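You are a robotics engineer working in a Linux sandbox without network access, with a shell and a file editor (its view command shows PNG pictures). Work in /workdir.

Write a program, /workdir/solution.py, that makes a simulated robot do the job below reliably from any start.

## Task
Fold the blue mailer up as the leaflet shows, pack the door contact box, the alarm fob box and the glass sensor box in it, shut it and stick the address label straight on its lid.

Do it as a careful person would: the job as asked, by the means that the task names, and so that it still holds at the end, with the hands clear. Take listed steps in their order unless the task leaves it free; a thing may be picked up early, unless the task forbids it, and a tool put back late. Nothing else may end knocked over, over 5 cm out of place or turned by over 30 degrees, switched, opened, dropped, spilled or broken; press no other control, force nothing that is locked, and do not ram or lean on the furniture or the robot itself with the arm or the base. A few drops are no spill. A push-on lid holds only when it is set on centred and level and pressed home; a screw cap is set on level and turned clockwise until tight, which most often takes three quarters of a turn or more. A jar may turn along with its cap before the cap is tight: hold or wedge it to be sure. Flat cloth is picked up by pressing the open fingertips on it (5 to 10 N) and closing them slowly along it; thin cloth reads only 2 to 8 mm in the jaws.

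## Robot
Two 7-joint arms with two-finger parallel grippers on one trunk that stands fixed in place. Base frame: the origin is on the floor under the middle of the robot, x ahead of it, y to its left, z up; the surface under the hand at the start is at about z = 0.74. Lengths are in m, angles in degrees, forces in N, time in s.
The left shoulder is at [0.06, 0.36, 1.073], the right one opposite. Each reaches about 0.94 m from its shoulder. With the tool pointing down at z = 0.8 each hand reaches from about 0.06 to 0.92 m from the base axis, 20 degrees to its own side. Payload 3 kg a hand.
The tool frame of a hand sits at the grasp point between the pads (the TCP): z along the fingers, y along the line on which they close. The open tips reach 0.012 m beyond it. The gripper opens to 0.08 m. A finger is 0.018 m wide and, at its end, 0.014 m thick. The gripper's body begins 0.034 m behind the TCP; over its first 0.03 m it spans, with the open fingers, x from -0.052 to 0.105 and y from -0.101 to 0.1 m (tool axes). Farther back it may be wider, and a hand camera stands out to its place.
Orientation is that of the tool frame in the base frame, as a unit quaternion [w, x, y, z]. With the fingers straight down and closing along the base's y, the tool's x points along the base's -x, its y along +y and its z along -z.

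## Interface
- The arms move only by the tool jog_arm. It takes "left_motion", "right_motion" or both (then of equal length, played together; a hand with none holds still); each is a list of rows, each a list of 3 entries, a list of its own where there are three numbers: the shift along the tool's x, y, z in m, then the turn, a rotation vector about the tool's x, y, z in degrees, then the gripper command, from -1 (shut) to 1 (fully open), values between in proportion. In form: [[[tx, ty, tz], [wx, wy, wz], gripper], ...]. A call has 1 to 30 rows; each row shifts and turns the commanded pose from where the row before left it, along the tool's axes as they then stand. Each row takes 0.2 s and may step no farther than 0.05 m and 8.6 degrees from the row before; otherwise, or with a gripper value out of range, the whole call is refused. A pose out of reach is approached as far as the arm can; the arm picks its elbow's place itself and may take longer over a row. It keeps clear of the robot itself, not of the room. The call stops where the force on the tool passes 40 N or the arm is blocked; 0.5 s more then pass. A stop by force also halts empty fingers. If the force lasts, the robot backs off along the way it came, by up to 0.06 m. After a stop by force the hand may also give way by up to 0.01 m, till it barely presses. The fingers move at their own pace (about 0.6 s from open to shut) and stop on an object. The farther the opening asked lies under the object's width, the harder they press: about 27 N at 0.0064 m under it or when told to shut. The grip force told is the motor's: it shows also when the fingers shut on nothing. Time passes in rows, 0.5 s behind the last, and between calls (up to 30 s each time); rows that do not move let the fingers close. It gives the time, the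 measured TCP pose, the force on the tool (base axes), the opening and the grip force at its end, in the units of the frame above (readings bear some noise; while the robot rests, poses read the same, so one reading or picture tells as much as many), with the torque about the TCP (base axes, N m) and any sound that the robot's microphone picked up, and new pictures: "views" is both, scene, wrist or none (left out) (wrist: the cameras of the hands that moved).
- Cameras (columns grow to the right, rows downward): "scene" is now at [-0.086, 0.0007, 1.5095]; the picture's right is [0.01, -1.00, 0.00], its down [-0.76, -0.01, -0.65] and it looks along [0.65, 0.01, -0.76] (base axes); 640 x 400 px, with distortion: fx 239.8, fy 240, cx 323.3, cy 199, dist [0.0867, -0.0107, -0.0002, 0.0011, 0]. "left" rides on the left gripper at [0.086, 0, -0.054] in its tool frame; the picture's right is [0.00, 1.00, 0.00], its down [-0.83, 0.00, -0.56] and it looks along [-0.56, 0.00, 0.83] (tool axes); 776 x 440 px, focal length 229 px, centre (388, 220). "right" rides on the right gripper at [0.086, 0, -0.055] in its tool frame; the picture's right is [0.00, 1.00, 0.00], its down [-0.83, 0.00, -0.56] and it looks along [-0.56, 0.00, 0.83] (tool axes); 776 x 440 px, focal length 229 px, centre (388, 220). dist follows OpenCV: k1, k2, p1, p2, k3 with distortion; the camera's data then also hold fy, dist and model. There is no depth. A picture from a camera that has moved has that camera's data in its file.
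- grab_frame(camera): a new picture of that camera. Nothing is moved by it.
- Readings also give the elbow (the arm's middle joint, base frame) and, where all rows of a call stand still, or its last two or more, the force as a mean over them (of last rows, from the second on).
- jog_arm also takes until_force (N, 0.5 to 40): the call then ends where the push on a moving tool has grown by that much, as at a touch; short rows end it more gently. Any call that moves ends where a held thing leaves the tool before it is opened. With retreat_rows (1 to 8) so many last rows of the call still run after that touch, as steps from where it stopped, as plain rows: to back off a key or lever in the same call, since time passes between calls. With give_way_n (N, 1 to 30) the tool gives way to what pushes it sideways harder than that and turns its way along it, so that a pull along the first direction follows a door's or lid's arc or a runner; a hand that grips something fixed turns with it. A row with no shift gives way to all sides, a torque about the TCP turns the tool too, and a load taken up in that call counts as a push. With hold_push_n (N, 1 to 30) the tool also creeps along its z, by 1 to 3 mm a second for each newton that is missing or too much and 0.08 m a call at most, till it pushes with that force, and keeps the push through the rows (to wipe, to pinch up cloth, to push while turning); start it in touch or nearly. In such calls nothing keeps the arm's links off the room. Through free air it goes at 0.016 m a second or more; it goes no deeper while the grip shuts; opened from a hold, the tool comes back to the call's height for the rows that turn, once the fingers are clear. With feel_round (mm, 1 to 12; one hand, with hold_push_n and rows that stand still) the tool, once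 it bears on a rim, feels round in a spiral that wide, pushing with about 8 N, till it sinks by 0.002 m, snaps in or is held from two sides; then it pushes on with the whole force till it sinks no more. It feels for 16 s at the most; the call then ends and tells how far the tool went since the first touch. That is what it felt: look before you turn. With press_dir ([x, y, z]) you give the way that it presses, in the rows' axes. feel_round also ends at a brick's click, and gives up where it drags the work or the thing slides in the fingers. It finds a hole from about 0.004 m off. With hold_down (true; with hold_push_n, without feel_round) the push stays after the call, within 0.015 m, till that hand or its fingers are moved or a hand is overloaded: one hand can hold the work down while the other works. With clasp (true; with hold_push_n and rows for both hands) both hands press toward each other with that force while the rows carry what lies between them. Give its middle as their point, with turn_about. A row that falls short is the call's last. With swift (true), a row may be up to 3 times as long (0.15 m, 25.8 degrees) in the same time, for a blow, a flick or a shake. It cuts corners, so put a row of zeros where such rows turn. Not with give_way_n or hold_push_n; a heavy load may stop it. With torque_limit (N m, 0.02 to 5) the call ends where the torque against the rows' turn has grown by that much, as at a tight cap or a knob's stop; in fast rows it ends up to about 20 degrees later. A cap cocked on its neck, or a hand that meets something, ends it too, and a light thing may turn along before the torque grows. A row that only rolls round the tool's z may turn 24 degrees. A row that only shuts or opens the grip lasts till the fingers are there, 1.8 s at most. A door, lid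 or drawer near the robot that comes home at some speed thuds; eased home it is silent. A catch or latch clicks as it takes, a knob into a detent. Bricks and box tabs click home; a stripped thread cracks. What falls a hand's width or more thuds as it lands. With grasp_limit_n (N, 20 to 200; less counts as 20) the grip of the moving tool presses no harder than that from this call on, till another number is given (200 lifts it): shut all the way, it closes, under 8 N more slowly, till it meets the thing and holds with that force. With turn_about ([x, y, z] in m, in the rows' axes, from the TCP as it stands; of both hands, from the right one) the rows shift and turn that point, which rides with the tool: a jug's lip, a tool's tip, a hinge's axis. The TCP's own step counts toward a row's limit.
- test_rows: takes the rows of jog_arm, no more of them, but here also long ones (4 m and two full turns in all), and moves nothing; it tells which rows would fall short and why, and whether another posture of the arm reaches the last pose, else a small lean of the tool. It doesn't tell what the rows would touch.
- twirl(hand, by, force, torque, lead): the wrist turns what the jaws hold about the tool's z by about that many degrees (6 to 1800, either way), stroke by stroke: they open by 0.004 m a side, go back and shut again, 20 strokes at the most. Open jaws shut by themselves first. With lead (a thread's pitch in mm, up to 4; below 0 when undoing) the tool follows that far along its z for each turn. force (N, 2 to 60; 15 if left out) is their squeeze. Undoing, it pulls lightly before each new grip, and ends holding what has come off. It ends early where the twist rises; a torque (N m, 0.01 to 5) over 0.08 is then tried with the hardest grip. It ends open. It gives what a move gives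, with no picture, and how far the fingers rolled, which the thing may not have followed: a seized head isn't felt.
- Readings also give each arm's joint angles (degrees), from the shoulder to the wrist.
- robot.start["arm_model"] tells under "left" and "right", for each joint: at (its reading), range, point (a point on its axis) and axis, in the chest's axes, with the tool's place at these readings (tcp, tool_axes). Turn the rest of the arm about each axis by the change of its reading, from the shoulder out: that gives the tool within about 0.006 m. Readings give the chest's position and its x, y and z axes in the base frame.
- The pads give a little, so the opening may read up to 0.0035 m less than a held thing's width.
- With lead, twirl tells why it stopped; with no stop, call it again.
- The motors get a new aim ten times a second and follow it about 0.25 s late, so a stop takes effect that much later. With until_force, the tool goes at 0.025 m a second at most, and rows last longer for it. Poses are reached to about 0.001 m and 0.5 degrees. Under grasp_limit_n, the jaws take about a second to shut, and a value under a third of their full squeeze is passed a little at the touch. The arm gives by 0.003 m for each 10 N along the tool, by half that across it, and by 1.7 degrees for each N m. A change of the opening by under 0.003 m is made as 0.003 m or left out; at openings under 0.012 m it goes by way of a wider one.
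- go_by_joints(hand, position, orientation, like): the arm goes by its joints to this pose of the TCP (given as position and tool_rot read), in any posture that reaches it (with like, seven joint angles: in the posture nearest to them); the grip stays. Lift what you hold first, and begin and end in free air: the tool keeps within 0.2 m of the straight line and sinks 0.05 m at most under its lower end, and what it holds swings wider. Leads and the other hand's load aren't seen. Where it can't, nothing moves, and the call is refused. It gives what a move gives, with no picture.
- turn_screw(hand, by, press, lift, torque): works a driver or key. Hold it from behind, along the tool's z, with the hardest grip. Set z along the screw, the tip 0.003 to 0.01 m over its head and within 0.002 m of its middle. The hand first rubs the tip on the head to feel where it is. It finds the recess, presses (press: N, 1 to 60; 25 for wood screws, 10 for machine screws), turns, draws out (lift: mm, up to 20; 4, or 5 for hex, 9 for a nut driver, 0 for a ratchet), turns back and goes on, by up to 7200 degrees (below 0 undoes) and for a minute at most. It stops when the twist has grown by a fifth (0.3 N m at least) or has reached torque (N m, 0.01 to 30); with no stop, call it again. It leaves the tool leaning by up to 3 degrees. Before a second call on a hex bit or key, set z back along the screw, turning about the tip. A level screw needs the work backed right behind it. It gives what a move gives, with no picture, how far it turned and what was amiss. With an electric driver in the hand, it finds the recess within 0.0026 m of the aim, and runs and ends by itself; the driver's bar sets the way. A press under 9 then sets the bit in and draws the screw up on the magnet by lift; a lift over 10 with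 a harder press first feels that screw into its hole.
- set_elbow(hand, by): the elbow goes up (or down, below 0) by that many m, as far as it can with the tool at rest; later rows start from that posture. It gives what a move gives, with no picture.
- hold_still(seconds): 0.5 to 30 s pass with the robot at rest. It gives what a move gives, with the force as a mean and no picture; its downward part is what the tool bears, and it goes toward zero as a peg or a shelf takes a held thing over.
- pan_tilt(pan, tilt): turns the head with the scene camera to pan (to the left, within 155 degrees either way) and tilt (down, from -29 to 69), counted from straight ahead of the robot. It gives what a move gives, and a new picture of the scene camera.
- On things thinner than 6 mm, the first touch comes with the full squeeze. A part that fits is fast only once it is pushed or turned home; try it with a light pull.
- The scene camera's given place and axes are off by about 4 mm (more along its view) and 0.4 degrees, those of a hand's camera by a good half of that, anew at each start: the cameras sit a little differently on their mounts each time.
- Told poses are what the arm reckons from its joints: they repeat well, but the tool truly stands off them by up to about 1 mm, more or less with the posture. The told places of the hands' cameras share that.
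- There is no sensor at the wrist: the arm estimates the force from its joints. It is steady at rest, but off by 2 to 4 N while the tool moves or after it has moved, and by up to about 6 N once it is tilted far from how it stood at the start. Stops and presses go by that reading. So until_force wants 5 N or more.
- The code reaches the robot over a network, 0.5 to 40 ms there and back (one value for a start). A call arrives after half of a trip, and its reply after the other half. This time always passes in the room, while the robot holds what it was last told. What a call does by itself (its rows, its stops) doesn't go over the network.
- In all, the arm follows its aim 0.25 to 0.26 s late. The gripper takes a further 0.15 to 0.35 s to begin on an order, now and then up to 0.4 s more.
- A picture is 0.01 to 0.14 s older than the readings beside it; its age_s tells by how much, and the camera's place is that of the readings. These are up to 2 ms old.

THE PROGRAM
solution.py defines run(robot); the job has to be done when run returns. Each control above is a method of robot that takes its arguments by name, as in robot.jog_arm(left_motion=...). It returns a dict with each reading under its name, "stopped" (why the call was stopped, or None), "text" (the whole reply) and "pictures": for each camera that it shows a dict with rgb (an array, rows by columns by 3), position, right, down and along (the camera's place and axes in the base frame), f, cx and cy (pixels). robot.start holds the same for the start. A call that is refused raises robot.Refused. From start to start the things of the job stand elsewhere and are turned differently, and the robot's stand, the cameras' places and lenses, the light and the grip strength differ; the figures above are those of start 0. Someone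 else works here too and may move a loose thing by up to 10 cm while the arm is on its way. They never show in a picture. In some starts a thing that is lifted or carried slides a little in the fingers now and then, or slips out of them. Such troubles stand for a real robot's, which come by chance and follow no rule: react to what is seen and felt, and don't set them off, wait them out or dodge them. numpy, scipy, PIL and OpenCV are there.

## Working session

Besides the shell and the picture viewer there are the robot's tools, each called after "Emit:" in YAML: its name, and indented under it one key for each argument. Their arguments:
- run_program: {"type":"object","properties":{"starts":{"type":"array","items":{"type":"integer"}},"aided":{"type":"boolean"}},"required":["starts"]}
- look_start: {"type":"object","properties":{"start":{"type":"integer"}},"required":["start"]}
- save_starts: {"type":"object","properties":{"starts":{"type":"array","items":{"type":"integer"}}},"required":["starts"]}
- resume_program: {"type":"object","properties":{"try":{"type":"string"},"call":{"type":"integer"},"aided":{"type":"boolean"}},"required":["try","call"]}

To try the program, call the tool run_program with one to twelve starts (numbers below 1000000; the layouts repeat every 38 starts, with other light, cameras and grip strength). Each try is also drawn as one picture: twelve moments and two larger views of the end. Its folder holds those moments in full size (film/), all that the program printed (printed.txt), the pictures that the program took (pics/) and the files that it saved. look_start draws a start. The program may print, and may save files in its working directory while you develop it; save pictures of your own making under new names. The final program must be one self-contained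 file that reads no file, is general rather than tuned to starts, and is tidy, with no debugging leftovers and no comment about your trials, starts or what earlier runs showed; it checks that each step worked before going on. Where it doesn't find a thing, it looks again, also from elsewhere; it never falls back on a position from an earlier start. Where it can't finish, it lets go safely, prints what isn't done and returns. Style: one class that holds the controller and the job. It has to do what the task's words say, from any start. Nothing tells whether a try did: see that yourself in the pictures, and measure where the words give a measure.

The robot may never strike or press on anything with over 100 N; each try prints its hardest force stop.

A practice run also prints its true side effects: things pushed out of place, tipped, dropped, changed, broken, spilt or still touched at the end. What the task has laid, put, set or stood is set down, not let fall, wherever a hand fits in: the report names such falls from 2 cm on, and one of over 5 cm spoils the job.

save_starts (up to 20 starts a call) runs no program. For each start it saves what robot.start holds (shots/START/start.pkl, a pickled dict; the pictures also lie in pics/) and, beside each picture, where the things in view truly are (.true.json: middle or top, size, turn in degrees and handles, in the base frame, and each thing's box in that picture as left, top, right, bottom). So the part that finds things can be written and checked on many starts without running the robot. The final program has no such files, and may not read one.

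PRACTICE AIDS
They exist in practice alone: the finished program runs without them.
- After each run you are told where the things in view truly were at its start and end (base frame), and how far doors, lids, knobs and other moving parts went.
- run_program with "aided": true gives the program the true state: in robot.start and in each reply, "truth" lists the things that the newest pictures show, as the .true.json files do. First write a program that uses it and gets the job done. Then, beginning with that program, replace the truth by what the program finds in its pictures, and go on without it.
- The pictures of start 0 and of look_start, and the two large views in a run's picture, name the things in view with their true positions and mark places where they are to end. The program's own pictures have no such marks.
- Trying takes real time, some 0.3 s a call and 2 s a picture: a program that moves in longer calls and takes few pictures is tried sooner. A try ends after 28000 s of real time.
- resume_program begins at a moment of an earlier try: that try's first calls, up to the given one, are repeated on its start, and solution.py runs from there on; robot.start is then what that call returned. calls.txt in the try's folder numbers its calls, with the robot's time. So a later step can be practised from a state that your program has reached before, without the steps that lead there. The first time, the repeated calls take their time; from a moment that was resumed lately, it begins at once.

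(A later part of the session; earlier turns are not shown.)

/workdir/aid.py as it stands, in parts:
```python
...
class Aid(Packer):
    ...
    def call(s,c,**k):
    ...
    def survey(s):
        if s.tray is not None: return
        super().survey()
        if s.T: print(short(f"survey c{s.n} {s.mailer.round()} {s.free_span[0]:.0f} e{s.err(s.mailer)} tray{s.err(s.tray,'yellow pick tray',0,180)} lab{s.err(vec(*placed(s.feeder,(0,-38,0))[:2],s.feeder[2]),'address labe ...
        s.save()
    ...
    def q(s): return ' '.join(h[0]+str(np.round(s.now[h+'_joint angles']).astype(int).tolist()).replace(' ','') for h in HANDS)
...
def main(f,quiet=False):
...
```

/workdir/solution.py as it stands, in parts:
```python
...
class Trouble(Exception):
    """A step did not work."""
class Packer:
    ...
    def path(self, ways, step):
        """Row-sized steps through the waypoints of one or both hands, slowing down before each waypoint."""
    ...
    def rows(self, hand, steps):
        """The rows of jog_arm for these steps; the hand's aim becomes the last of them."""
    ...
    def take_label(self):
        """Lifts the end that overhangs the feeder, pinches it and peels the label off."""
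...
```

```bash
cd /workdir; sed -n 420,800p sol.py
```

```text
        return placed(self.frame, vec(*point) * (self.side, 1, 1)) - rot @ vec(*part), rot * (1, self.side, 1), gap

    def on(self, angles, panel, point, rot, gap, part=TIP):
        """Like at, with the point and the orientation given for the flat blank and carried along with a panel."""
        return self.at(on_panel(angles, panel, *point), folded(angles, panel)[0] @ rot, gap, part)

    def by(self, hand, *shift, gap=None):
        return self.aim[hand][0] + self.axes @ vec(*shift), self.aim[hand][1], gap

    def where(self, hand, part=TIP):
        position, rot = self.pose(hand)
        return local(self.frame, position + rot @ (vec(*part) * (1, self.side, 1))) * (self.side, 1, 1)

    def force(self, hand):
        return self.axes.T @ vec(*self.now[hand + "_contact_force"])

    def width(self, hand):
        return self.now[hand + "_width"] * 1000

    def path(self, ways, step):
        """Row-sized steps through the waypoints of one or both hands, slowing down before each waypoint."""
        last = {hand: (*self.aim[hand], self.gap[hand]) for hand in ways}
        steps, heading = {hand: [] for hand in ways}, []
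        for index in range(max(map(len, ways.values()))):
            legs, fast, slow = {}, 1.0, 1.0
            for hand, way in ways.items():
                (p0, r0, g0), (p1, r1, g1) = last[hand], way[min(index, len(way) - 1)]
                twist = Rotation.from_matrix(r0.T @ r1).as_rotvec(degrees=True)
                last[hand] = (p1, r1, g0 if g1 is None else g1)
                legs[hand] = (p0, r0, g0, twist)
                length, angle = np.linalg.norm(p1 - p0), np.linalg.norm(twist)
                fast, slow = max(fast, length / step, angle / 8), max(slow, length / 5, angle / 4)
            rest = [0.0]
            while rest[-1] < 1 - 1e-6:
                rest.append(rest[-1] + min(1 / fast, max(1 / slow, 0.7 * rest[-1])))
            heading += [index] * (len(rest) - 1)
            for hand, (p0, r0, g0, twist) in legs.items():
                p1, _, g1 = last[hand]
                for share in 1 - vec(*rest[-2::-1]) / rest[-1]:
                    steps[hand].append((p0 + (p1 - p0) * share, r0 @ turn(twist, share), g0 + (g1 - g0) * share))
        return steps, heading

    def rows(self, hand, steps):
        """The rows of jog_arm for these steps; the hand's aim becomes the last of them."""
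        rows = []
        for position, rot, gap in steps:
            p0, r0 = self.aim[hand]
            rows.append([(r0.T @ (position - p0) / 1000).tolist(),
                         Rotation.from_matrix(r0.T @ rot).as_rotvec(degrees=True).tolist(),
                         float(np.clip(gap / 40 - 1, -1, 1))])
            self.aim[hand], self.gap[hand] = (position, rot), gap
        return rows

    def move(self, near=None, far=None, step=40.0, **options):
        """Moves through waypoints (position, rotation, gap). True if until_force ended the move."""
        ways = {hand: way if isinstance(way, list) else [way]
                for hand, way in ((self.near, near), (self.far, far)) if way is not None}
        steps, heading = self.path(ways, step)
        for first in range(0, len(heading), 30):
            motions = {hand + "_motion": self.rows(hand, steps[hand][first:first + 30]) for hand in ways}
            reply = self.call("jog_arm", **motions, **options)
            stopped = reply["stopped"] or ""
            if stopped or "out of reach" in reply["text"]:
                self.aim.update({hand: self.pose(hand) for hand in ways})
                if "as much as was asked" in stopped:
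                    return True
                if far is None and self.is_jolt(stopped):
                    self.bear(self.pressure)
                elif "left the tool" not in stopped:
                    raise Trouble(stopped or "a pose is out of reach")
                row = first + int(re.search(r"row (\d+)", stopped)[1]) - 1
                self.gap.update({hand: steps[hand][row][2] for hand in ways})
                rest = [ways[hand][min(heading[row], len(ways[hand]) - 1):] if hand in ways else None
                        for hand in (self.near, self.far)]
                return self.move(*rest, step, **options)
        return False

    def go(self, hand, way, **options):
        return self.move(**{"near" if hand == self.near else "far": way}, **options)

    def feel(self, hand, way):
        """Goes slowly along a way that should be free. One stop may be the noise of the force reading."""
        if all(self.go(hand, way, step=5, until_force=10) for _ in range(2)):
            raise Trouble("a finger has met something")

    def push(self, hand, newton, direction, shifts, **options):
        """Keeps a push along a direction while the hand makes these shifts."""
        position, rot = self.aim[hand]
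        steps = [(position + self.axes @ shift, rot, self.gap[hand]) for shift in np.cumsum(shifts, axis=0)]
        direction = rot.T @ self.axes @ vec(*direction)
        reply = self.call("jog_arm", **{hand + "_motion": self.rows(hand, steps)}, hold_push_n=newton,
                          press_dir=(direction / np.linalg.norm(direction)).tolist(), **options)
        self.aim[hand] = self.pose(hand)
        if reply["stopped"]:
            raise Trouble(reply["stopped"])

    def leave(self, hand, *shift):
        """Backs off into free air, where the measured pose is the commanded one again."""
        self.go(hand, self.by(hand, *shift))
        self.aim[hand] = self.pose(hand)

    def withdraw(self, hand, length):
        position, rot = self.aim[hand]
        self.go(hand, (position - length * rot[:, 2], rot, None))

    def grip(self, hand, gap, **options):
        self.go(hand, [self.by(hand, 0, 0, 0, gap=gap)] * 3, **options)

    def wait(self, seconds):
        self.call("hold_still", seconds=seconds)

    def swing_arm(self, hand, waypoint, posture):
        """Goes through free air by the joints, to end in the posture nearest to the given one."""
        position, rot = waypoint[:2]
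        self.call("go_by_joints", hand=hand, position=(position / 1000).tolist(), like=posture,
                  orientation=np.roll(Rotation.from_matrix(rot).as_quat(), 1).tolist())
        self.aim[hand] = self.pose(hand)

    def stretch(self, hand, waypoint):
        """How far the wrist is from the shoulder at a waypoint."""
        return np.linalg.norm(waypoint[0] - 210 * waypoint[1][:, 2] - SHOULDERS[hand])

    def park(self, *hands):
        """Lifts hands to where each looks at the mailer from its own side, and puts their arms in order."""
        ways = {}
        for hand in hands:
            sign = 1 if hand == "right" else -1
            rot = rz(self.mailer[2]) @ ry(25 * sign) @ rz(90 * sign) @ ACROSS
            position = placed(self.mailer, (155 * sign, 0, 310))
            position[0] = max(position[0], 430)
            if np.linalg.norm(position - self.aim[hand][0]) > 30:
                rise = max(0, TABLE + 200 - self.aim[hand][0][2])
                ways[hand] = [self.by(hand, 0, 0, rise), (position, rot, 0 if hand == self.holding else 80)]
        if ways:
            with contextlib.suppress(Trouble):
                self.move(ways.get(self.near), ways.get(self.far))
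        for hand, (_, goal) in ways.items():
            joints = self.now[hand + "_joint angles"]
            if abs(joints[2]) > 25 or abs(joints[4]) > 75 or np.linalg.norm(self.aim[hand][0] - goal[0]) > 5:
                with contextlib.suppress(Trouble):
                    self.swing_arm(hand, goal, POSTURE)

    def pin(self, name, newton, points, rot, gap, part=TIP):
        """The far hand comes down through the points and keeps pressing on the mailer under the last one."""
        self.jolts = 0
        if self.pinning == (self.far, name):
            self.bear(newton)
            return
        self.unpin()
        way, before = [self.at(point, rot, gap, part) for point in points], self.mailer
        self.move(far=way[:-1] + [self.at((*points[-1][:2], max(points[-1][2], 85)), rot, gap, part)])
        self.feel(self.far, way[-1])
        self.pinning, self.way_out = (self.far, name), way[-2::-1]
        self.move(far=self.by(self.far, 0, 0, -6), step=1.5)
        self.bear(newton / 2)
        self.bear(newton)
        if self.where(self.far, part)[2] < points[-1][2] - 18:
            raise Trouble("the finger has slipped off the mailer")
        if self.aim[self.near][0][2] > TABLE + 280 and not self.holding:
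            self.look()
        if not self.pinning or np.any(np.abs(self.mailer - before) > (7, 7, 4)):
            raise Trouble("the mailer has moved")

    def bear(self, newton):
        """Sets the force of the pinning hand. A leaning hand gives most along its fingers, so it creeps half that way."""
        self.pressure, self.aim[self.far] = newton, self.pose(self.far)
        fingers = self.axes.T @ self.aim[self.far][1][:, 2]
        try:
            self.push(self.far, newton, fingers + (0, 0, -1), np.zeros((6, 3)), hold_down=True)
        except Trouble as trouble:
            if not self.is_jolt(str(trouble)):
                raise
            self.bear(newton)

    def is_jolt(self, stopped):
        """Whether a stop came from the pinning hand and is rare enough to be answered by pressing again."""
        if self.pinning is None or self.pinning[0] != self.far or f"({self.far} hand): the force" not in stopped:
            return False
        self.jolts += 1
        return self.jolts <= 2

    def unpin(self):
        if self.pinning:
            (hand, _), self.pinning = self.pinning, None
            self.leave(hand, 0, 0, 28)
            self.go(hand, self.way_out)
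            self.park(hand)

    def back_off(self):
        """Lets go of the mailer and takes the hands out of the way; a box or the label stays in the hand."""
        for hand in HANDS:
            if self.pinning is None or hand != self.pinning[0]:
                self.aim[hand] = self.pose(hand)
                if self.aim[hand][0][2] < TABLE + 280:
                    with contextlib.suppress(Trouble):
                        if hand != self.holding:
                            self.grip(hand, min(self.width(hand) + 12, 80), grasp_limit_n=200)
                        self.withdraw(hand, 70)
                    self.aim[hand] = self.pose(hand)
                self.park(hand)
        self.unpin()

    # ------------------------------------------------------------------ looking

    def view(self, hand):
        picture = self.call("grab_frame", camera=hand)["pictures"][hand]
        rgb = picture["rgb"].astype(np.float32)
        view = corrected({"hand": hand, "hidden": np.zeros(rgb.shape[:2], np.float32),
                          "position": vec(*picture["position"]) * 1000, "f": picture["f"],
                          "axes": vec(picture["right"], picture["down"], picture["along"]),
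                          "centre": vec(picture["cx"], picture["cy"]) - 0.5}, self.mount_error[hand])
        parts = []
        for other in HANDS:
            position, rot = self.pose(other)
            parts += [position + part @ rot.T for part in hand_parts(self.width(other))[:3 if other == hand else 5]]
        parts = [project(view, part) for part in parts if (part.mean(0) - view["position"]) @ view["axes"][2] > 0]
        view["hidden"] = cover(view, [cv2.convexHull(part.astype(np.float32)) for part in parts])
        # Most of what is grey is the table: it shows the brightness and, in a camera's first picture, its colour cast.
        balanced = rgb / self.colour_cast.get(hand, 1)
        grey = (balanced.min(2) > 0.75 * balanced.max(2)) & (rgb.max(2) > 70) & (view["hidden"] == 0)
        table = np.median(rgb[grey] if grey.any() else rgb[:, 0], 0)
        self.colour_cast.setdefault(hand, table)
        view["colour"] = rgb / table
        return view

    def survey(self):
        """Finds the flat blank, the tray and the label feeder. The blank also shows how the cameras sit on the hands."""
        blank, views = mailer_faces({}), []
        for x, y in ((500, 0), (440, 100), (560, -100)):
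            self.frame = vec(x, y, SQUARE)
            self.move(self.at((170, 0, 310), ACROSS, 80), self.at((-170, 0, 310), ACROSS, 80))
            views = [self.view(hand) for hand in HANDS]
            pose = locate(views, "blue", blank, self.frame, 260, 70, 6)
            if pose is not None:
                break
        else:
            raise Trouble("the mailer is not in sight")
        self.mailer = pose
        self.park(*HANDS)
        both = views + [self.view(hand) for hand in HANDS]
        values, found = fit(both, "blue", lambda values: [placed(values, face) for face in blank],
                            [*pose] + [0] * 12, [10, 10, 5] + [2.5, 2.5, 3, 0.25, 0.25, 0.25] * 2,
                            lambda view, values: corrected(view, values[3:].reshape(2, 6)[HANDS.index(view["hand"])]))
        if found < 0.7:
            raise Trouble("the mailer has moved")
        self.mount_error = {hand: self.mount_error[hand] + error for hand, error in zip(HANDS, values[3:].reshape(2, 6))}
        self.frame = self.mailer = values[:3]
        self.free_span = table_edge(both[2:], self.mailer), placed(self.mailer, np.concatenate(blank))[:, 0].max()
        self.tray = self.find("left", "the tray", "yellow", [rectangle(*TRAY)], vec(530, 400, SQUARE), 250, 90, 5, views[:1])
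        label = self.find("right", "the label", "white", [rectangle(*LABEL, LABEL_HEIGHT)], vec(530, -360, SQUARE),
                          220, 60, 3, views[1:])
        self.feeder = vec(*placed(label, (0, FEEDER_Y, 0))[:2], label[2])
        self.park(*HANDS)

    def find(self, hand, name, tint, faces, guess, reach, turns, cell, views=()):
        """The pose of a thing near a guess. If the views do not show it, the hand looks from several places."""
        pose = locate(views, tint, faces, guess, reach, turns, cell) if views else None
        for shift in ((0, 0), (-90, 60), (-90, -60), (60, 0)):
            if pose is None:
                self.go(hand, (placed((*guess[:2], 0), (*shift, 310)), rz(SQUARE) @ ACROSS, 80))
                pose = locate([self.view(hand)], tint, faces, guess, reach, turns, cell)
        if pose is None:
            raise Trouble(name + " is not in sight")
        return pose

    def look(self, expected=None):
        """Finds the mailer and the angles of its creases, of which some are expected to have changed."""
        shift = VIEWPOINTS.get(next(iter(expected or {}), None))
        expected = {self.named(name): angle for name, angle in (expected or {}).items()}

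        def shape(pose, angles):
            return [placed(pose, face) for face in mailer_faces({**angles, **self.locked})]

        def refined(pose, angles):
            values, found = fit(views, "blue", lambda values: shape(values[:3], dict(zip(angles, values[3:]))),
                                [*pose, *angles.values()], [15, 15, 8] + [4] * len(angles))
            pose, angles = values[:3], dict(zip(angles, values[3:]))
            return overlap(views, shape(pose, angles)), pose, angles, found

        def explained(angles, unsure):
            rough = search(views, "blue", mailer_faces({**angles, **self.locked}), self.mailer, reach, reach // 26 * 5, 5)
            _, pose, angles, _ = best = max((refined(pose, angles) for pose in (self.mailer, rough)), key=lambda fit: fit[0])
            scanned = dict(angles)
            for name in unsure:
                scores = {angle: overlap(views, shape(pose, {**scanned, name: angle})) - 4 * abs(angle - scanned[name])
                          for angle in scanned[name] + np.arange(-120, 121, 8) if -70 < angle < 130}
                scanned[name] = max(scores, key=scores.get)
            return best if scanned == angles else refined(pose, scanned)

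        for reach, unsure in ((130, expected), (260, [name for name in CREASES if name not in self.locked])):
            self.park(*self.free_hands)
            if shift:
                self.move(*[self.by(hand, *shift) if hand in self.free_hands else None for hand in (self.near, self.far)])
            views = [self.view(hand) for hand in self.free_hands]
            self.park(*self.free_hands)
            known = {**dict.fromkeys(unsure, 0.0), **self.angles}
            score, pose, angles, found = explained({**known, **expected}, unsure)
            if expected:
                unchanged = explained(known, unsure)
                if unchanged[0] > score + 150:
                    score, pose, angles, found = unchanged
            if found > 0.58:
                self.frame = self.mailer = pose
                self.angles, self.views = angles, views
                return found
            self.unpin()
        raise Trouble("the mailer is not in sight")

    def named(self, name):
        """In the steps, + marks the creases on the near hand's side."""
        return name if self.side > 0 else name.translate(str.maketrans("+-", "-+"))

    def angle(self, name):
        return {**self.angles, **self.locked}.get(self.named(name), 0.0)

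    # ------------------------------------------------------------------ folding

    def achieve(self, goal, done, act, expected=None):
        """Acts and looks at the mailer until a goal is reached."""
        for _ in range(TRIES):
            if done():
                return
            try:
                act()
            except Trouble as trouble:
                print(f"Could not {goal} at this try: {trouble}")
                self.back_off()
            self.look(expected)
        if not done():
            raise Trouble("could not " + goal)

    def crease(self, act, least, expected, room=None):
        """Folds until the first of the expected creases stays at an angle of at least that much."""
        name = next(iter(expected))

        def prepared():
            if room:
                self.make_room(*room)
            act()

        self.achieve("fold the crease " + self.named(name), lambda: self.angle(name) >= least, prepared, expected)

    def make_room(self, areas, depth, best, leeway, at_tray=(TRAY[:2],)):
        """Sees to it that the mailer faces the robot, well on the table and clear of the other things."""
        tray = placed(self.tray, np.concatenate([border(*size) for size in at_tray]))
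        feeder = placed(self.feeder, np.concatenate([border(*FEEDER), border(*LABEL) - (0, FEEDER_Y, 0)]))
        first = max(self.free_span[0] + 75, min(NEAREST - 20, self.free_span[1] - depth))
        last = max(self.free_span[1] - depth, first)

        def lacking(pose):
            return vec(*[14 - min(14, *(distance_to(points, pose, area) for area in areas)) for points in (tray, feeder)])

        def cost(pose):
            """The low tray bears a nudge better than the label does."""
            return max(lacking(pose) * (1, 3)) + max(NEAREST - pose[0], 0) / 3 + np.sum(np.square((pose[:2] - best) / leeway))

        goal = min((vec(x, y, SQUARE) for x in np.linspace(first, last, 30) for y in range(-250, 251, 3)), key=cost)

        def in_place():
            return (np.all(lacking(self.mailer) < lacking(goal) + 6) and np.all(np.abs(self.mailer - goal) < (*leeway, 7))
                    and min(goal[0], NEAREST) - 7 < self.mailer[0] < last + 12)

        self.achieve("make room", in_place, lambda: self.carry(goal))

    def carry(self, goal):
        """Takes the mailer by its front wall to another place, with the hand that it goes toward.

        The fingers lean as the wall does and pinch it with their tips alone: deeper in the jaws the card may cling.
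        """
        def holding(height, gap=40):
            return self.at(wall + height * rot[:, 2], rot @ ALONG, gap, TCP)

        self.unpin()
        side, start = self.side, self.mailer
        self.side = 1 if goal[1] < start[1] else -1
        try:
            wall = on_panel({"front": self.angle("front")}, "front", 40, -59 - 69, 1.5)
            rot = rx(np.clip(90 - self.angle("front"), 0, 20))
            above = (60, -15, 155)
            self.move([self.at(wall + above, ALONG, 40, TCP), holding(30)])
            self.feel(self.near, holding(0))
```

```bash
cd /workdir; sed -n '1100,1330p' sol.py
```

```text
        self.holding, self.taken_at = self.near, self.aim[self.near]
        self.picked.add(name)
        self.check_grip(name)
        self.move(self.at((0, -6, 110), ACROSS))
        self.check_grip(name)

    def put(self, name):
        """Lowers the held box into the mailer. Beside a wall the hand leans inward, to reach down to the floor."""
        width, *_, x = GOODS[name]
        lean = -15 * np.sign(x) if abs(x) > 20 else 0
        rot, low = ry(lean) @ ACROSS, 19 if lean else 29.5
        self.frame = self.mailer
        self.move([self.at((260, -25, 115), ACROSS), self.at((0, -15, 115), ACROSS)])
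        self.check_grip(name)
        self.look()
        self.move(self.at((0.7 * x, -2, 92), rot))
        self.move([self.at((x, -2, z), rot) for z in (50, low)], step=4, until_force=7)
        if self.where(self.near)[2] > low + 24:
            raise Trouble(f"the {name} has met something on its way down")
        self.holding = None
        self.grip(self.near, width + 5)
        self.move([self.at((0.7 * x, -2, 85), rot), self.at((0, -15, 150), ACROSS)], grasp_limit_n=200)

    # ------------------------------------------------------------------ shutting

    def shut(self):
        for self.side in (1, -1):
            self.crease(self.fold_wing, 78, {"wing+": 89, "lid": -22}, RIGHT_ROOM)
        self.crease(self.bend_flap, 42, {"flap": 55, "lid": -30})
        self.achieve("tuck the flap in", lambda: self.angle("lid") > 55 and self.angle("flap") > 82, self.tuck, SHUT)
        self.crease(self.press_lid, 87, SHUT)

    def fold_wing(self):
        """Squeezes a wing toward the lid, with one finger on its outside and the other one behind the lid."""
        def around(angle):
            rot, normal = rz(18) @ ry(90) @ ACROSS, vec(sin(angle), 0, -cos(angle))
            tip = on_panel({"wing+": angle}, "wing+", 82 + np.interp(angle, [90, 155], [46, 35]), 202)
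            tip += normal * (np.abs(normal @ rot) @ (9, 7, 0))
            gap = 62 if angle < 100 else tip[2] - 7 + np.interp(angle, [100, 135], [20, 0])
            return self.on({"back": 88, "lid": self.angle("lid")}, "lid", tip, rot, gap, (0, gap / 2 + 7, 12))

        # One finger pins the front wall, while the end of the hand's body keeps the lid from tipping forward.
        self.pin("front", 22, [(-34, -110, 150), (-34, -95, 88), (-34, -59, 78)], ALONG_FAR, 52, (0, -33, 12))
        first = self.angle("wing+") - 22
        position, rot, gap = around(first)
        self.move([(position - 25 * rot[:, 2] + (0, 0, 70), rot, gap), (position, rot, gap)])
        self.move([around(a) for a in sweep(first, 156, 6)])
        self.wait(2)
        self.move([around(a) for a in sweep(156, 75, 8)])
        self.move(self.by(self.near, 60, 0, 20))
        self.unpin()

    def pin_corner(self):
        """Presses on the outer edge of the far wall, leaning out of the way of the lid and its wing."""
        self.pin("corner", 26, [(-165, -40, 150), (-94.5, -40, 80)], ry(-42) @ ALONG_FAR, 6)

    def bend_flap(self):
        """Breaks the flap's crease; while the lid leans back, its own crease takes the moment."""
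        def grip(lid, flap, gap=0, y=288):
            return self.on({"back": 88, "lid": lid, "flap": flap}, "flap", (40, y, 1.5), rx(-90) @ ALONG, gap, TCP)

        self.pin_corner()
        lid, flap = self.angle("lid"), self.angle("flap")
        self.move([self.at((120, 130, 330), ALONG, 60)] + [grip(lid, flap, 60, y) for y in (350, 288)])
        self.grip(self.near, 0)
        if not 1 < self.width(self.near) < 6:
            raise Trouble("the flap is not between the fingers")
        self.move([grip(np.interp(a, [flap, 90], [lid, -68]), a) for a in sweep(flap, 110, 5)])
        self.wait(2)
        self.move([grip(np.interp(a, [53, 110], [-20, -68]), a) for a in sweep(110, 53, 4)])
        self.grip(self.near, 50)
        self.move([grip(-20, 53, 50, 350), self.at((120, 40, 310), ALONG)])

    def astride(self, slope, flap, gap=None):
        """The near hand with its front finger on the flap; without a gap, the other finger just touches the lid."""
        angles = {"back": 90, "lid": 90 - slope, "flap": flap}
        rot = rx(np.interp(slope, [23, 62, 120], [27, -12, -30]))
        into_flap, into_lid = (folded(angles, panel)[0][:, 2] for panel in ("flap", "lid"))
        tip = 14 * (rot[:, 1] @ into_flap < 0)  # at first it is the outer edge of the fingertip that touches
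        touch = on_panel(angles, "flap", 25, 244.6 + 31 + tip) + tip * rot[:, 1]
        if gap is None:
            gap = (on_panel(angles, "lid", 25, 244.6) - touch) @ into_lid / (rot[:, 1] @ into_lid)
        return self.at(touch, rot @ ALONG, gap, (0, -np.sign(ALONG[1, 1]) * gap / 2, 12))

    def tuck(self):
        """Brings the lid down with the flap held under it, and lets the flap spring out behind the front wall.

        The flap is folded no farther than it has to be, for it is its spring that keeps the lid shut.
        """
        def on_lid(slope, lean, gap):
            touch = on_panel({"back": 90, "lid": 90 - slope}, "lid", 25, 244.6 - 40)
            return self.at(touch, rx(lean) @ ALONG, gap, (0, np.sign(ALONG[1, 1]) * gap / 2, 12))

        self.pin_corner()
        slope, first = 92 - self.angle("lid"), self.angle("flap") - 18
        position, rot, gap = self.astride(slope, first, 56)
        self.move([(position - depth * rot[:, 2], rot, gap) for depth in (35, 0)])
        self.move([self.astride(slope, a, 56) for a in sweep(first, 118, 6)])
        self.move([self.astride(a, 118, 56) for a in sweep(slope, 62, 5)])
        self.move([self.astride(62, 118, gap) for gap in (52, 52, 48, 48, 44, 44, None, None)])
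        self.move([self.astride(a, 118) for a in sweep(62, 23, 3)])
        self.move([on_lid(23, lean, gap) for lean, gap in ((25, 44), (23, 49), (20, 55), (17, 62), (14, 70), (12, 78))], step=2)
        self.move([on_lid(a, 6 + a / 4, 78) for a in sweep(23, 4, 2)])
        self.move(on_lid(-2, 6, 78), step=1, until_force=15)
        self.wait(2)
        self.move(self.by(self.near, 0, 0, 6), step=0.5)
        self.leave(self.near, 0, 0, 70)
        self.unpin()

    def press(self, x, y, rot, gap):
        """Presses on the lid where it should be when it is shut, and lets go so slowly that it does not jump up."""
        self.move([self.at((x, y, z), rot, gap) for z in (LID_HEIGHT + 20 + 100 * cos(self.angle("lid")), LID_HEIGHT + 6)], step=20)
        self.move([self.at((x, y, LID_HEIGHT - 3.5), rot, gap)] * 3, step=2)
        self.wait(1)
        self.move(self.at((x, y, LID_HEIGHT + 3), rot, gap), step=0.4)
        self.move(self.at((x, y, LID_HEIGHT + 20), rot, gap))

    def press_lid(self):
        self.press(0, -35, ACROSS, 30)

    # ------------------------------------------------------------------ labelling

    def label(self):
        self.side = 1
        self.achieve("stick the label on", self.is_labelled, self.stick_label)
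        for gap in (0, 32, 64):
            self.press(0, 0, ALONG, gap)
        self.look(SHUT)
        self.crease(self.press_lid, 87, SHUT)
        self.look()
        label = locate(self.views, "white", [rectangle(*LABEL, LID_HEIGHT)], self.mailer, 50, 30, 2.5)
        if label is None or abs(label[2] - self.mailer[2]) > 8:
            raise Trouble("the label does not lie straight on the lid")

    def is_labelled(self):
        return not self.holding and self.covered("white", LID_HEIGHT) > 0.4 * LABEL[0] * LABEL[1]

    def pad(self, y, z, gap, lean=35):
        """The near hand, leaning toward the robot, with the inner edge of its front fingertip at this place."""
        return self.fingertip(y, z, gap, lean, -gap / 2)

    def fingertip(self, y, z, gap, lean, offset):
        """The near hand at its slant, camera side up, with the lowest point of the fingertips at an offset along Y."""
        rot = rx(lean) @ ry(self.slant) @ (ALONG_FAR if self.slant > 0 else ALONG)
        corner = 9 * np.sign(self.slant)
        return self.at((corner, y, z), rot, gap, (-abs(corner), np.sign(rot[1, 1]) * offset, 12))

    def take_label(self):
        """Lifts the end that overhangs the feeder, pinches it and peels the label off."""
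        def ease(slant):
            self.slant = slant
            return min(self.stretch(self.near, self.pad(-66, 100, 48)), 215)

        def arrive():
            self.slant = max(LABEL_POSTURES, key=ease)
            if self.aim[self.near][0][2] > TABLE + 280:
                self.swing_arm(self.near, self.pad(max(-60, 560 - self.frame[0]), 230, 80), LABEL_POSTURES[self.slant])
            self.move(self.pad(-60, 140, 80))

        guess = vec(*placed(self.feeder, (0, -FEEDER_Y, 0))[:2], self.feeder[2])
        self.approach("the label", "white", [rectangle(*LABEL, LABEL_HEIGHT)], guess, 130, 40, arrive)
        self.move([self.pad(-66, 100, 48), self.pad(-55, 61, 48), self.pad(-36, 61, 48)])
        self.move([self.pad(-35, 70, 44), self.pad(-32, 82, 40), self.pad(-26, 92, 36)], step=3)
        self.move([self.pad(-26, 92, gap) for gap in (30, 24, 18, 12, 6, 0, 0, 0)])
        self.holding, self.taken_at = self.near, self.aim[self.near]
        self.move([self.pad(-22, 104, 0), self.pad(-10, 132, 0), self.pad(10, 170, 0)], step=4)
        self.move(self.by(self.near, -70, 0, 0))
        view = self.view(self.near)
        if sample(tinted(view, "white"), project(view, placed(self.frame, rectangle(30, 30, LABEL_HEIGHT, 15))[None])).mean() > 0.5:
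            self.holding = None
            raise Trouble("the label is still on the feeder")

    def stick_label(self):
        """Lays the label down from its free end. The rear finger holds it there while the front one peels off its glue."""
        def laying(slope):
            return self.pad(40 - 59.5 * cos(slope) - 20 * sin(35), LID_HEIGHT + 59.5 * sin(slope) + 20 * cos(35), 0)

        def heel(y, z, gap):
            return self.fingertip(y, z, gap, -10, gap / 2 + 14)

        if not self.holding:
            self.take_label()
        self.look()
        self.move(far=self.by(self.far, -160, 0, 0))
        self.move(self.pad(0, 175, 0))
        self.move([laying(slope) for slope in [57, *sweep(57, 0, 4)]], step=5)
        self.holding = None
        y, z = self.where(self.near)[1:]
        self.move([self.pad(y, z, gap) for gap in (6, 12, 18, 24, 32, 40)])
        self.move([self.pad(y, z, 40, lean) for lean in sweep(35, -10, 4)])
        self.move(heel(y + 53, LID_HEIGHT - 3.5, 40), step=1)
        self.move([heel(y + 53, LID_HEIGHT - 3.5, gap) for gap in [*sweep(40, 80, 3), 80, 80]])
        self.move([self.by(self.near, 0, -8, 8), self.by(self.near, 0, -20, 70)], step=10)
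        self.park(self.near)

    # ------------------------------------------------------------------ the job

    def run(self):
        steps = [("find the things", self.survey), ("fold the mailer", self.fold), ("pack the boxes", self.pack),
                 ("shut the mailer", self.shut), ("label the lid", self.label)]
        for index, (_, step) in enumerate(steps):
            try:
                step()
            except Trouble as trouble:
                print(f"Stopped: {trouble}. Not done: " + ", ".join(goal for goal, _ in steps[index:]))
                self.give_up()
                return
        print("The mailer is folded, packed, shut and labelled.")

    def give_up(self):
        """Puts back what a hand still holds and takes both hands away."""
        try:
            if self.holding:
                hand, (position, rot) = self.holding, self.taken_at
                self.go(hand, [self.by(hand, 0, 0, 100), (position + (0, 0, 150), rot, None), (position + (0, 0, 25), rot, None)])
                self.go(hand, (position, rot, None), step=4, until_force=7)
                self.holding = None
            self.back_off()
        except Trouble as trouble:
            print("The hands could not get clear:", trouble)


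def run(robot):
    Packer(robot).run()
```

```bash
cd /workdir; ls runs/083_start1140; ls runs/083_start1140/pics | tail -60 | head -40; ls runs/083_start1140/film; cat drv_all.py; cat jl.py
```

```text
calls.txt
film
film.png
pics
printed.txt
solution.py
489_left.json
489_left.png
490_right.json
490_right.png
493_right.json
493_right.png
496_right.json
496_right.png
504_left.json
504_left.png
505_right.json
505_right.png
507_right.json
507_right.png
510_right.json
510_right.png
512_right.json
512_right.png
514_right.json
514_right.png
516_left.json
516_left.png
517_right.json
517_right.png
519_right.json
519_right.png
521_right.json
521_right.png
523_right.json
523_right.png
525_right.json
525_right.png
527_left.json
527_left.png
528_right.json
528_right.png
530_right.json
530_right.png
532_right.json
532_right.png
00_0s.png
01_38s.png
02_77s.png
03_124s.png
04_188s.png
05_265s.png
06_368s.png
07_516s.png
08_709s.png
09_833s.png
10_980s.png
11_1139s.png
import sys; sys.path.insert(0,'/workdir')
from aid import *
class All:
    def __contains__(s,x): return x not in ('view','survey','find')
def job(b):
    b.trace=All()
    b.survey(); b.fold(); b.pack(); b.shut(); b.label()
run=main(job,True)
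import pickle,sys,numpy as np
run,st,a,b=sys.argv[1],sys.argv[2],int(sys.argv[3]),int(sys.argv[4])
f=open(f'runs/{run}_start{st}/joints.pkl','rb')
while True:
    try: n,who,c,k,q0,q1,stopped,F=pickle.load(f)
    except EOFError: break
    if a<=n<=b:
        print(n,'%s:%d'%who[0] if who else '',c[:7],' '.join(f'{key[0]}{len(v)}' for key,v in k.items() if key.endswith('motion')),*[key[:8] for key in k if not key.endswith('motion')][:1],' '.join(h[0]+str(np.round(F[h]).astype(int).tolist()).replace(' ','') for h in F),(stopped or '')[:32], *([h[0]+str(np.round(q1[h]).astype(int).tolist()).replace(' ','') for h in F] if len(sys.argv)>5 else []))
```

```bash
cd /workdir; cat aid.py; cat runs/083_start1140/pics/496_right.json; cat ed.py
```

```text
import sys,pickle,os,traceback,time,inspect
from sol import *
import model
np.set_printoptions(suppress=True,precision=1,linewidth=200)
NAMES={'front wall':'front','back wall':'back','lid':'lid','tuck flap':'flap'}; SH={'front':'F','back':'B','lid':'L','flap':'T'}
for w,s,S in (('right','+','R'),('left','-','L')):
    for n,k,c in (('outer wall','outer','o'),('wall top','top','t'),('inner wall','inner','i'),('front ear','front ear','f'),('back ear','back ear','b'),('lid wing','wing','w')):
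        NAMES[w+' '+n]=k+s; SH[k+s]=S+c
def short(o): return ' '.join(o.split()).replace('[ ','[').replace('. ',' ').replace('.]',']').replace(' ]',']')
SKIP=('is_jolt','<genexpr>','move','feel','bear','check_grip','go','leave','grip','withdraw','push','<lambda>','prepared','from_easier_side','achieve','crease','look','press')
class Aid(Packer):
    trace=()   # functions whose moves are logged
    stop=None
    def __init__(s,robot):
        s.T={}; s.n=0; s.said=''; s.last={}; s.depth=0
        super().__init__(robot); s.keep(robot.start)
        s.id=str(int(abs(sum(robot.start['pictures']['scene']['position']))*1e5)) if 'scene' in robot.start.get('pictures',{}) else ''
    def keep(s,r):
        for t in r.get('truth') or []: s.T[t['name']]=t
    def who(s): return [(f.function,f.lineno) for f in inspect.stack(0) if f.filename.endswith('sol.py') and f.function not in SKIP+('call',)]
    def call(s,c,**k):
        q0={h:s.now[h+'_joint angles'] for h in HANDS}
        r=super().call(c,**k); s.n+=1; s.keep(r)
        if c!='grab_frame':
            with open('joints.pkl','ab') as f: pickle.dump((s.n,s.who()[:1],c,k,q0,{h:s.now[h+'_joint angles'] for h in HANDS},r['stopped'],{h:s.now[h+'_contact_force'] for h in HANDS}),f)
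        for l in r.get('text','').split('\n'):
            if not l.startswith(('clock','left_','right_','chest','head','left joints','right joints','truth','picture')) and l.strip() and 'as much as was asked' not in l and l!='taken' and 'left the tool' not in l and 'stops so far' not in l and 'stopped in row' not in l: print('   >>',s.n,s.who()[:1],l[:110])
        if c=='jog_arm' and s.trace:
            w=s.who()
            if w and w[0][0] in s.trace: s.note('  %s:%d'%w[0])
        return r
    chunk=0
    def move(s,near=None,far=None,step=40.,**o):
        w=s.who() if s.chunk else []
        if w and w[0][0] in s.trace and far is None and isinstance(near,list) and len(near)>1 and not o:
            k=1 if len(near)<10 else s.chunk
            for i in range(0,len(near),k): super().move(near[i:i+k],None,step)
            return False
        return super().move(near,far,step,**o)
    def true_angles(s): return {NAMES[n[12:]]:t['now'] for n,t in s.T.items() if n[12:] in NAMES}
    def tp(s,n='blue mailer'):
        t=s.T[n]; return vec(t['centre'][0]*1000,t['centre'][1]*1000,t['yaw'])
    def err(s,p,n='blue mailer',add=0,mod=360):
        if n not in s.T: return '?'
        t=s.tp(n)+(0,0,add); e=local(t,(*p[:2],0)); e[2]=(p[2]-t[2]+mod/2)%mod-mod/2; return str(e.round(1))
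    def look(s,expected=None):
        t=time.process_time(); s.depth+=1
        try: f=super().look(expected)
        finally: s.depth-=1
        w=[n for n,_ in s.who()]
        o=f"L {w[0] if w else ''} c{s.n} {f:.2f} "
        if s.T:
            a=s.true_angles(); est={**s.angles,**s.locked}; names={s.named(n) for n in expected or {}}
            o+=f"e{s.err(s.mailer)} "+' '.join('%s%.0f/%.0f'%(SH[k],est.get(k,0),a[k]) for k in CREASES if k in a and (k in names or abs(a[k]-est.get(k,0))>5))
        else: o+=' '.join('%s%.0f'%(SH[s.named(k)],s.angle(k)) for k in expected or {})
        if 'make_room' in w or not s.T: o+=f' at{s.mailer.round()}'
        if w[:1]!=['pin'] or f<.75: print(short(o))
        if w[:1] not in(['pin'],['make_room'],['put']): s.save()
        if s.stop and s.stop(s): raise SystemExit
        return f
    def survey(s):
        if s.tray is not None: return
        super().survey()
        if s.T: print(short(f"survey c{s.n} {s.mailer.round()} {s.free_span[0]:.0f} e{s.err(s.mailer)} tray{s.err(s.tray,'yellow pick tray',0,180)} lab{s.err(vec(*placed(s.feeder,(0,-38,0))[:2],s.feeder[2]),'address label')}"))
        s.save()
    def approach(s,name,*a):
        v=super().approach(name,*a); n=name[4:].replace('label','address label')
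        if s.T: print(short(f"A {n[:5]} c{s.n} {s.frame.round()} e{s.err(s.frame,n,0 if 'label' in n else 90,180)}"))
        return v
    def crowding(s,n,v):
        c=super().crowding(n,v)
        if c: print('crowd',round(c))
        return c
    def things(s):
        if s.T: print(short(' '.join(f"{n[:4]}{local(s.tp(),vec(*s.T[n]['centre'])*1000).round()}{(s.T[n]['yaw']-s.tp()[2]+45)%90-45:+.0f}/{s.T[n]['tilt']}" for n in [*GOODS,'address label'] if n in s.T)))
    def note(s,text=''):
        a=s.true_angles(); o=f"{text} c{s.n} ["+' '.join('%s%.0f'%(SH[k],a[k]) for k in a if abs(a[k]-s.last.get(k,0))>=1.5)+']'
        s.last.update({k:v for k,v in a.items() if abs(v-s.last.get(k,0))>=1.5})
        if s.T: o+=' M'+s.err(s.mailer)
        if 'label' in text and 'address label' in s.T: t=s.T['address label']; o+=f" A{local(s.frame,vec(*t['centre'])*1000).round()}{t['tilt']}"
        for h in (s.near,s.far):
            t=f" {h[0]}{np.round(s.where(h),1)} f{np.round(s.force(h)).astype(int)} w{s.now[h+'_width']*1000:.0f}"
            key=t.split(' f')[0]
            if h==s.near or key!=s.said: o+=t
            if h==s.far: s.said=key
        print(short(o))
    def clr(s,lim=4):
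        p=s.tp(); M=rz(p[2])
        print('   ~',model.clear({h[0]:(local(p,s.pose(h)[0]),M.T@s.pose(h)[1],s.now[h+'_width']*1000) for h in HANDS},{SH[k]:v for k,v in s.true_angles().items()},lim),s.q())
    def q(s): return ' '.join(h[0]+str(np.round(s.now[h+'_joint angles']).astype(int).tolist()).replace(' ','') for h in HANDS)
    def back_off(s):
        if s.T: s.note('  at'); s.clr()
        super().back_off()
    def key(s): return '_'.join('%.0f'%(v*1e4) for h in HANDS for v in s.now[h+'_position'])+'_%.0f'%(s.now['clock']*10)
    def save(s):
        pickle.dump({k:v for k,v in s.__dict__.items() if k not in ('robot','now','trace','stop','chunk','move')}|{'views':[{k:(v.astype(np.float16) if k=='colour' else v) for k,v in w.items() if k not in('blue','white','black','brown')} for w in s.views]},open(f'/workdir/state/{s.key()}.pkl','wb'))
    def restore(s):
        if s.now['clock']>1:
            k=vec(*s.key().split('_')); F=sorted(os.listdir('/workdir/state'),key=lambda f:-os.path.getmtime('/workdir/state/'+f))
            f=min(F,key=lambda f:np.abs((vec(*f[:-4].split('_'))-k)*vec(1,1,1,1,1,1,3)).sum())
            s.__dict__.update(pickle.load(open('/workdir/state/'+f,'rb'))); print('resumed',s.n,k[-1],f[-9:-4])
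            for w in s.views: w['colour']=w['colour'].astype(np.float32)
def main(f,quiet=False):
    def run(robot):
        b=Aid(robot); b.restore(); out=sys.stdout
        if quiet: sys.stdout=open('log.txt','w',buffering=1)
        try: f(b)
        except SystemExit: pass
        except Trouble as e:
            print('TROUBLE',e,[l.lineno for l in traceback.extract_tb(e.__traceback__)])
            if b.T: b.note('at'); b.clr()
        b.things(); print('end',b.n,round(b.now['clock'])); sys.stdout=out
    return run
{"position": [0.4883, -0.4071, 0.9583], "right": [-0.7189, 0.3901, -0.5753], "down": [0.1099, 0.8811, 0.4601], "along": [0.6863, 0.2676, -0.6762], "f": 229.1, "cx": 388.0, "cy": 220.0, "age_s": 0.03}def edit(*pairs,add='',f='sol.py'):
    s=open(f).read()
    for a,b in zip(pairs[::2],pairs[1::2]):
        assert s.count(a)==1,(s.count(a),a)
        s=s.replace(a,b)
    open(f,'w').write(s+add)
def swap(name,new,f='sol.py',indent='    '):
    import re
    s=open(f).read()
    m=re.search(r'^%sdef %s\(.*?(?=^%s(?:def |@|# ---|class )|^def |^class |\Z)'%(indent,name,indent),s,re.S|re.M); assert m,name
    tail=m.group(0)[len(m.group(0).rstrip('\n')):]
    open(f,'w').write(s[:m.start()]+(new.strip('\n')+tail if new.strip() else '')+s[m.end():])
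```

View /workdir/runs/083_start1140/film.png

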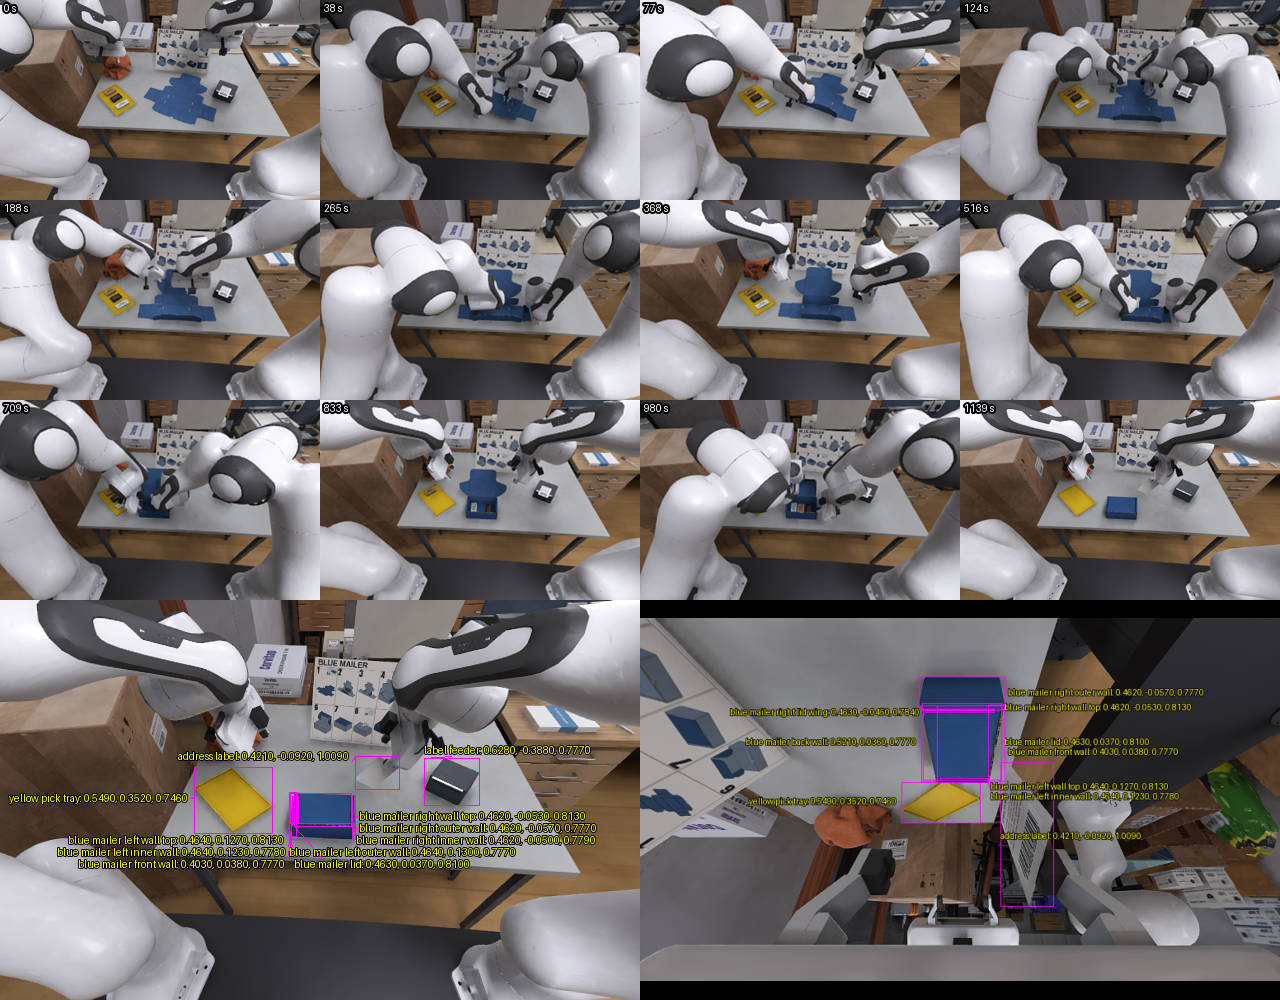

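```bash
cd /workdir; cat > drv_peel.py <<'E'
import sys; sys.path.insert(0,'/workdir')
from aid import *
def job(b):
    b.survey()
    b.trace=('take_label','arrive')
    on=b.note
    def note(t=''):
        on(t); print('      ',b.q().split()[1], np.round(b.now['right_elbow'],3)*1000, round(b.now['clock'],1))
    b.note=note
    om=b.move
    def move(near=None,far=None,step=40.,**o):
        if step==4 and isinstance(near,list):
            steps,_=b.path({'right':near},4)
            st=steps['right']
            for i in range(0,len(st),3):
                r=b.call('jog_arm',right_motion=b.rows('right',st[i:i+3]))
                if r['stopped']: raise Trouble(r['stopped'])
            return False
        return om(near,far,step,**o)
    b.move=move
    b.take_label(); print('slant',b.slant)
run=main(job,True)
E
cp drv_peel.py solution.py; python3 - <<'E'
import pickle
E
cat lg.sh
```

```text
#!/bin/bash
# lg.sh run start [lines]
sed -E 's/^L (fold|shut|pack|label|None)? ?//; s/Could not (fold the crease )?/!/; s/ at this try//; s/\(the readings.*//; s/the force on the tool passed its limit/F/; s/[rl]\.tip[+-]\/(tab|Ri|Li) -?[0-9]+,? ?//g; s/^   >> /> /' runs/$1_start$2/log.txt | grep -v '^door\|^end' | tail -${3:-99} | cut -c1-210
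```

Emit:
run_program:
  starts: [1140]
  aided: true

```text
start 1140: the program ran to its end; ended at 35 s after 24 calls; force stops 0; side effects: post label is still touched; picture: runs/084_start1140/film.png
truly, at the start (base frame, m): blue mailer middle [0.537, -0.074, 0.741], turned -111.0 degrees; door contact box middle [0.494, 0.296, 0.753], turned -47.0 degrees; blue mailer inside top [0.54, -0.076, 0.743], turned -111.0 degrees; alarm fob box middle [0.549, 0.352, 0.752], turned -44.0 degrees; glass sensor box middle [0.603, 0.407, 0.753], turned -41.0 degrees; address label middle [0.587, -0.365, 0.815], turned -119.0 degrees; yellow pick tray middle [0.549, 0.352, 0.746], turned -44.0 degrees; label feeder middle [0.62, -0.383, 0.777], turned -119.0 degrees; blue mailer right back ear middle [0.581, -0.217, 0.741], turned to 0.0 degrees (shut 90.0, open 0.0); blue mailer right lid wing middle [0.671, -0.244, 0.741], turned to 0.0 degrees (shut 90.0, open 0.0); blue mailer back wall middle [0.625, -0.109, 0.741], turned to -0.0 degrees (shut 90.0, open 0.0); blue mailer lid middle [0.711, -0.143, 0.741], turned to -0.0 degrees (shut 90.0, open 0.0); blue mailer right outer wall middle [0.489, -0.194, 0.741], turned to -0.0 degrees (shut 90.0, open 0.0); blue mailer left inner wall middle [0.612, 0.118, 0.741], turned to 0.0 degrees (shut 90.0, open 0.0); blue mailer right wall top middle [0.475, -0.23, 0.741], turned to 0.0 degrees (shut 90.0, open 0.0); blue mailer right inner wall middle [0.461, -0.266, 0.741], turned to 0.0 degrees (shut 90.0, open 0.0)
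truly, at the end (base frame, m): blue mailer middle [0.537, -0.074, 0.741], turned -111.0 degrees; door contact box middle [0.494, 0.296, 0.753], turned -47.0 degrees; blue mailer inside top [0.54, -0.076, 0.743], turned -111.0 degrees; alarm fob box middle [0.549, 0.352, 0.752], turned -44.0 degrees; glass sensor box middle [0.603, 0.407, 0.753], turned -41.0 degrees; address label middle [0.644, -0.316, 0.88], turned -119.0 degrees; label feeder middle [0.62, -0.383, 0.777], turned -119.0 degrees; blue mailer right lid wing middle [0.671, -0.244, 0.741], turned to 0.0 degrees (shut 90.0, open 0.0); blue mailer right back ear middle [0.581, -0.217, 0.741], turned to 0.0 degrees (shut 90.0, open 0.0); blue mailer right wall top middle [0.475, -0.23, 0.741], turned to 0.0 degrees (shut 90.0, open 0.0); blue mailer right inner wall middle [0.461, -0.266, 0.741], turned to 0.0 degrees (shut 90.0, open 0.0); blue mailer right outer wall middle [0.489, -0.194, 0.741], turned to -0.0 degrees (shut 90.0, open 0.0); blue mailer lid middle [0.711, -0.143, 0.741], turned to -0.0 degrees (shut 90.0, open 0.0); blue mailer back wall middle [0.625, -0.109, 0.741], turned to -0.0 degrees (shut 90.0, open 0.0); blue mailer tuck flap middle [0.794, -0.175, 0.741], turned to -0.0 degrees (shut 90.0, open 0.0); blue mailer left wall top middle [0.598, 0.082, 0.741], turned to 0.0 degrees (shut 90.0, open 0.0)
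truly, parts that move: blue mailer right back ear turns from 90 (shut) to 0 (open) degrees: 0 at the start, 0 to 0 on the way, 0 at the end; blue mailer right lid wing turns from 90 (shut) to 0 (open) degrees: 0 at the start, 0 to 0 on the way, 0 at the end; blue mailer back wall turns from 90 (shut) to 0 (open) degrees: -0 at the start, -0 to -0 on the way, -0 at the end; blue mailer lid turns from 90 (shut) to 0 (open) degrees: -0 at the start, -0 to -0 on the way, -0 at the end; blue mailer right outer wall turns from 90 (shut) to 0 (open) degrees: -0 at the start, -0 to -0 on the way, -0 at the end; blue mailer left inner wall turns from 90 (shut) to 0 (open) degrees: 0 at the start, 0 to 0 on the way, 0 at the end; blue mailer right wall top turns from 90 (shut) to 0 (open) degrees: 0 at the start, 0 to 0 on the way, 0 at the end; blue mailer right inner wall turns from 90 (shut) to 0 (open) degrees: 0 at the start, 0 to 0 on the way, 0 at the end
```

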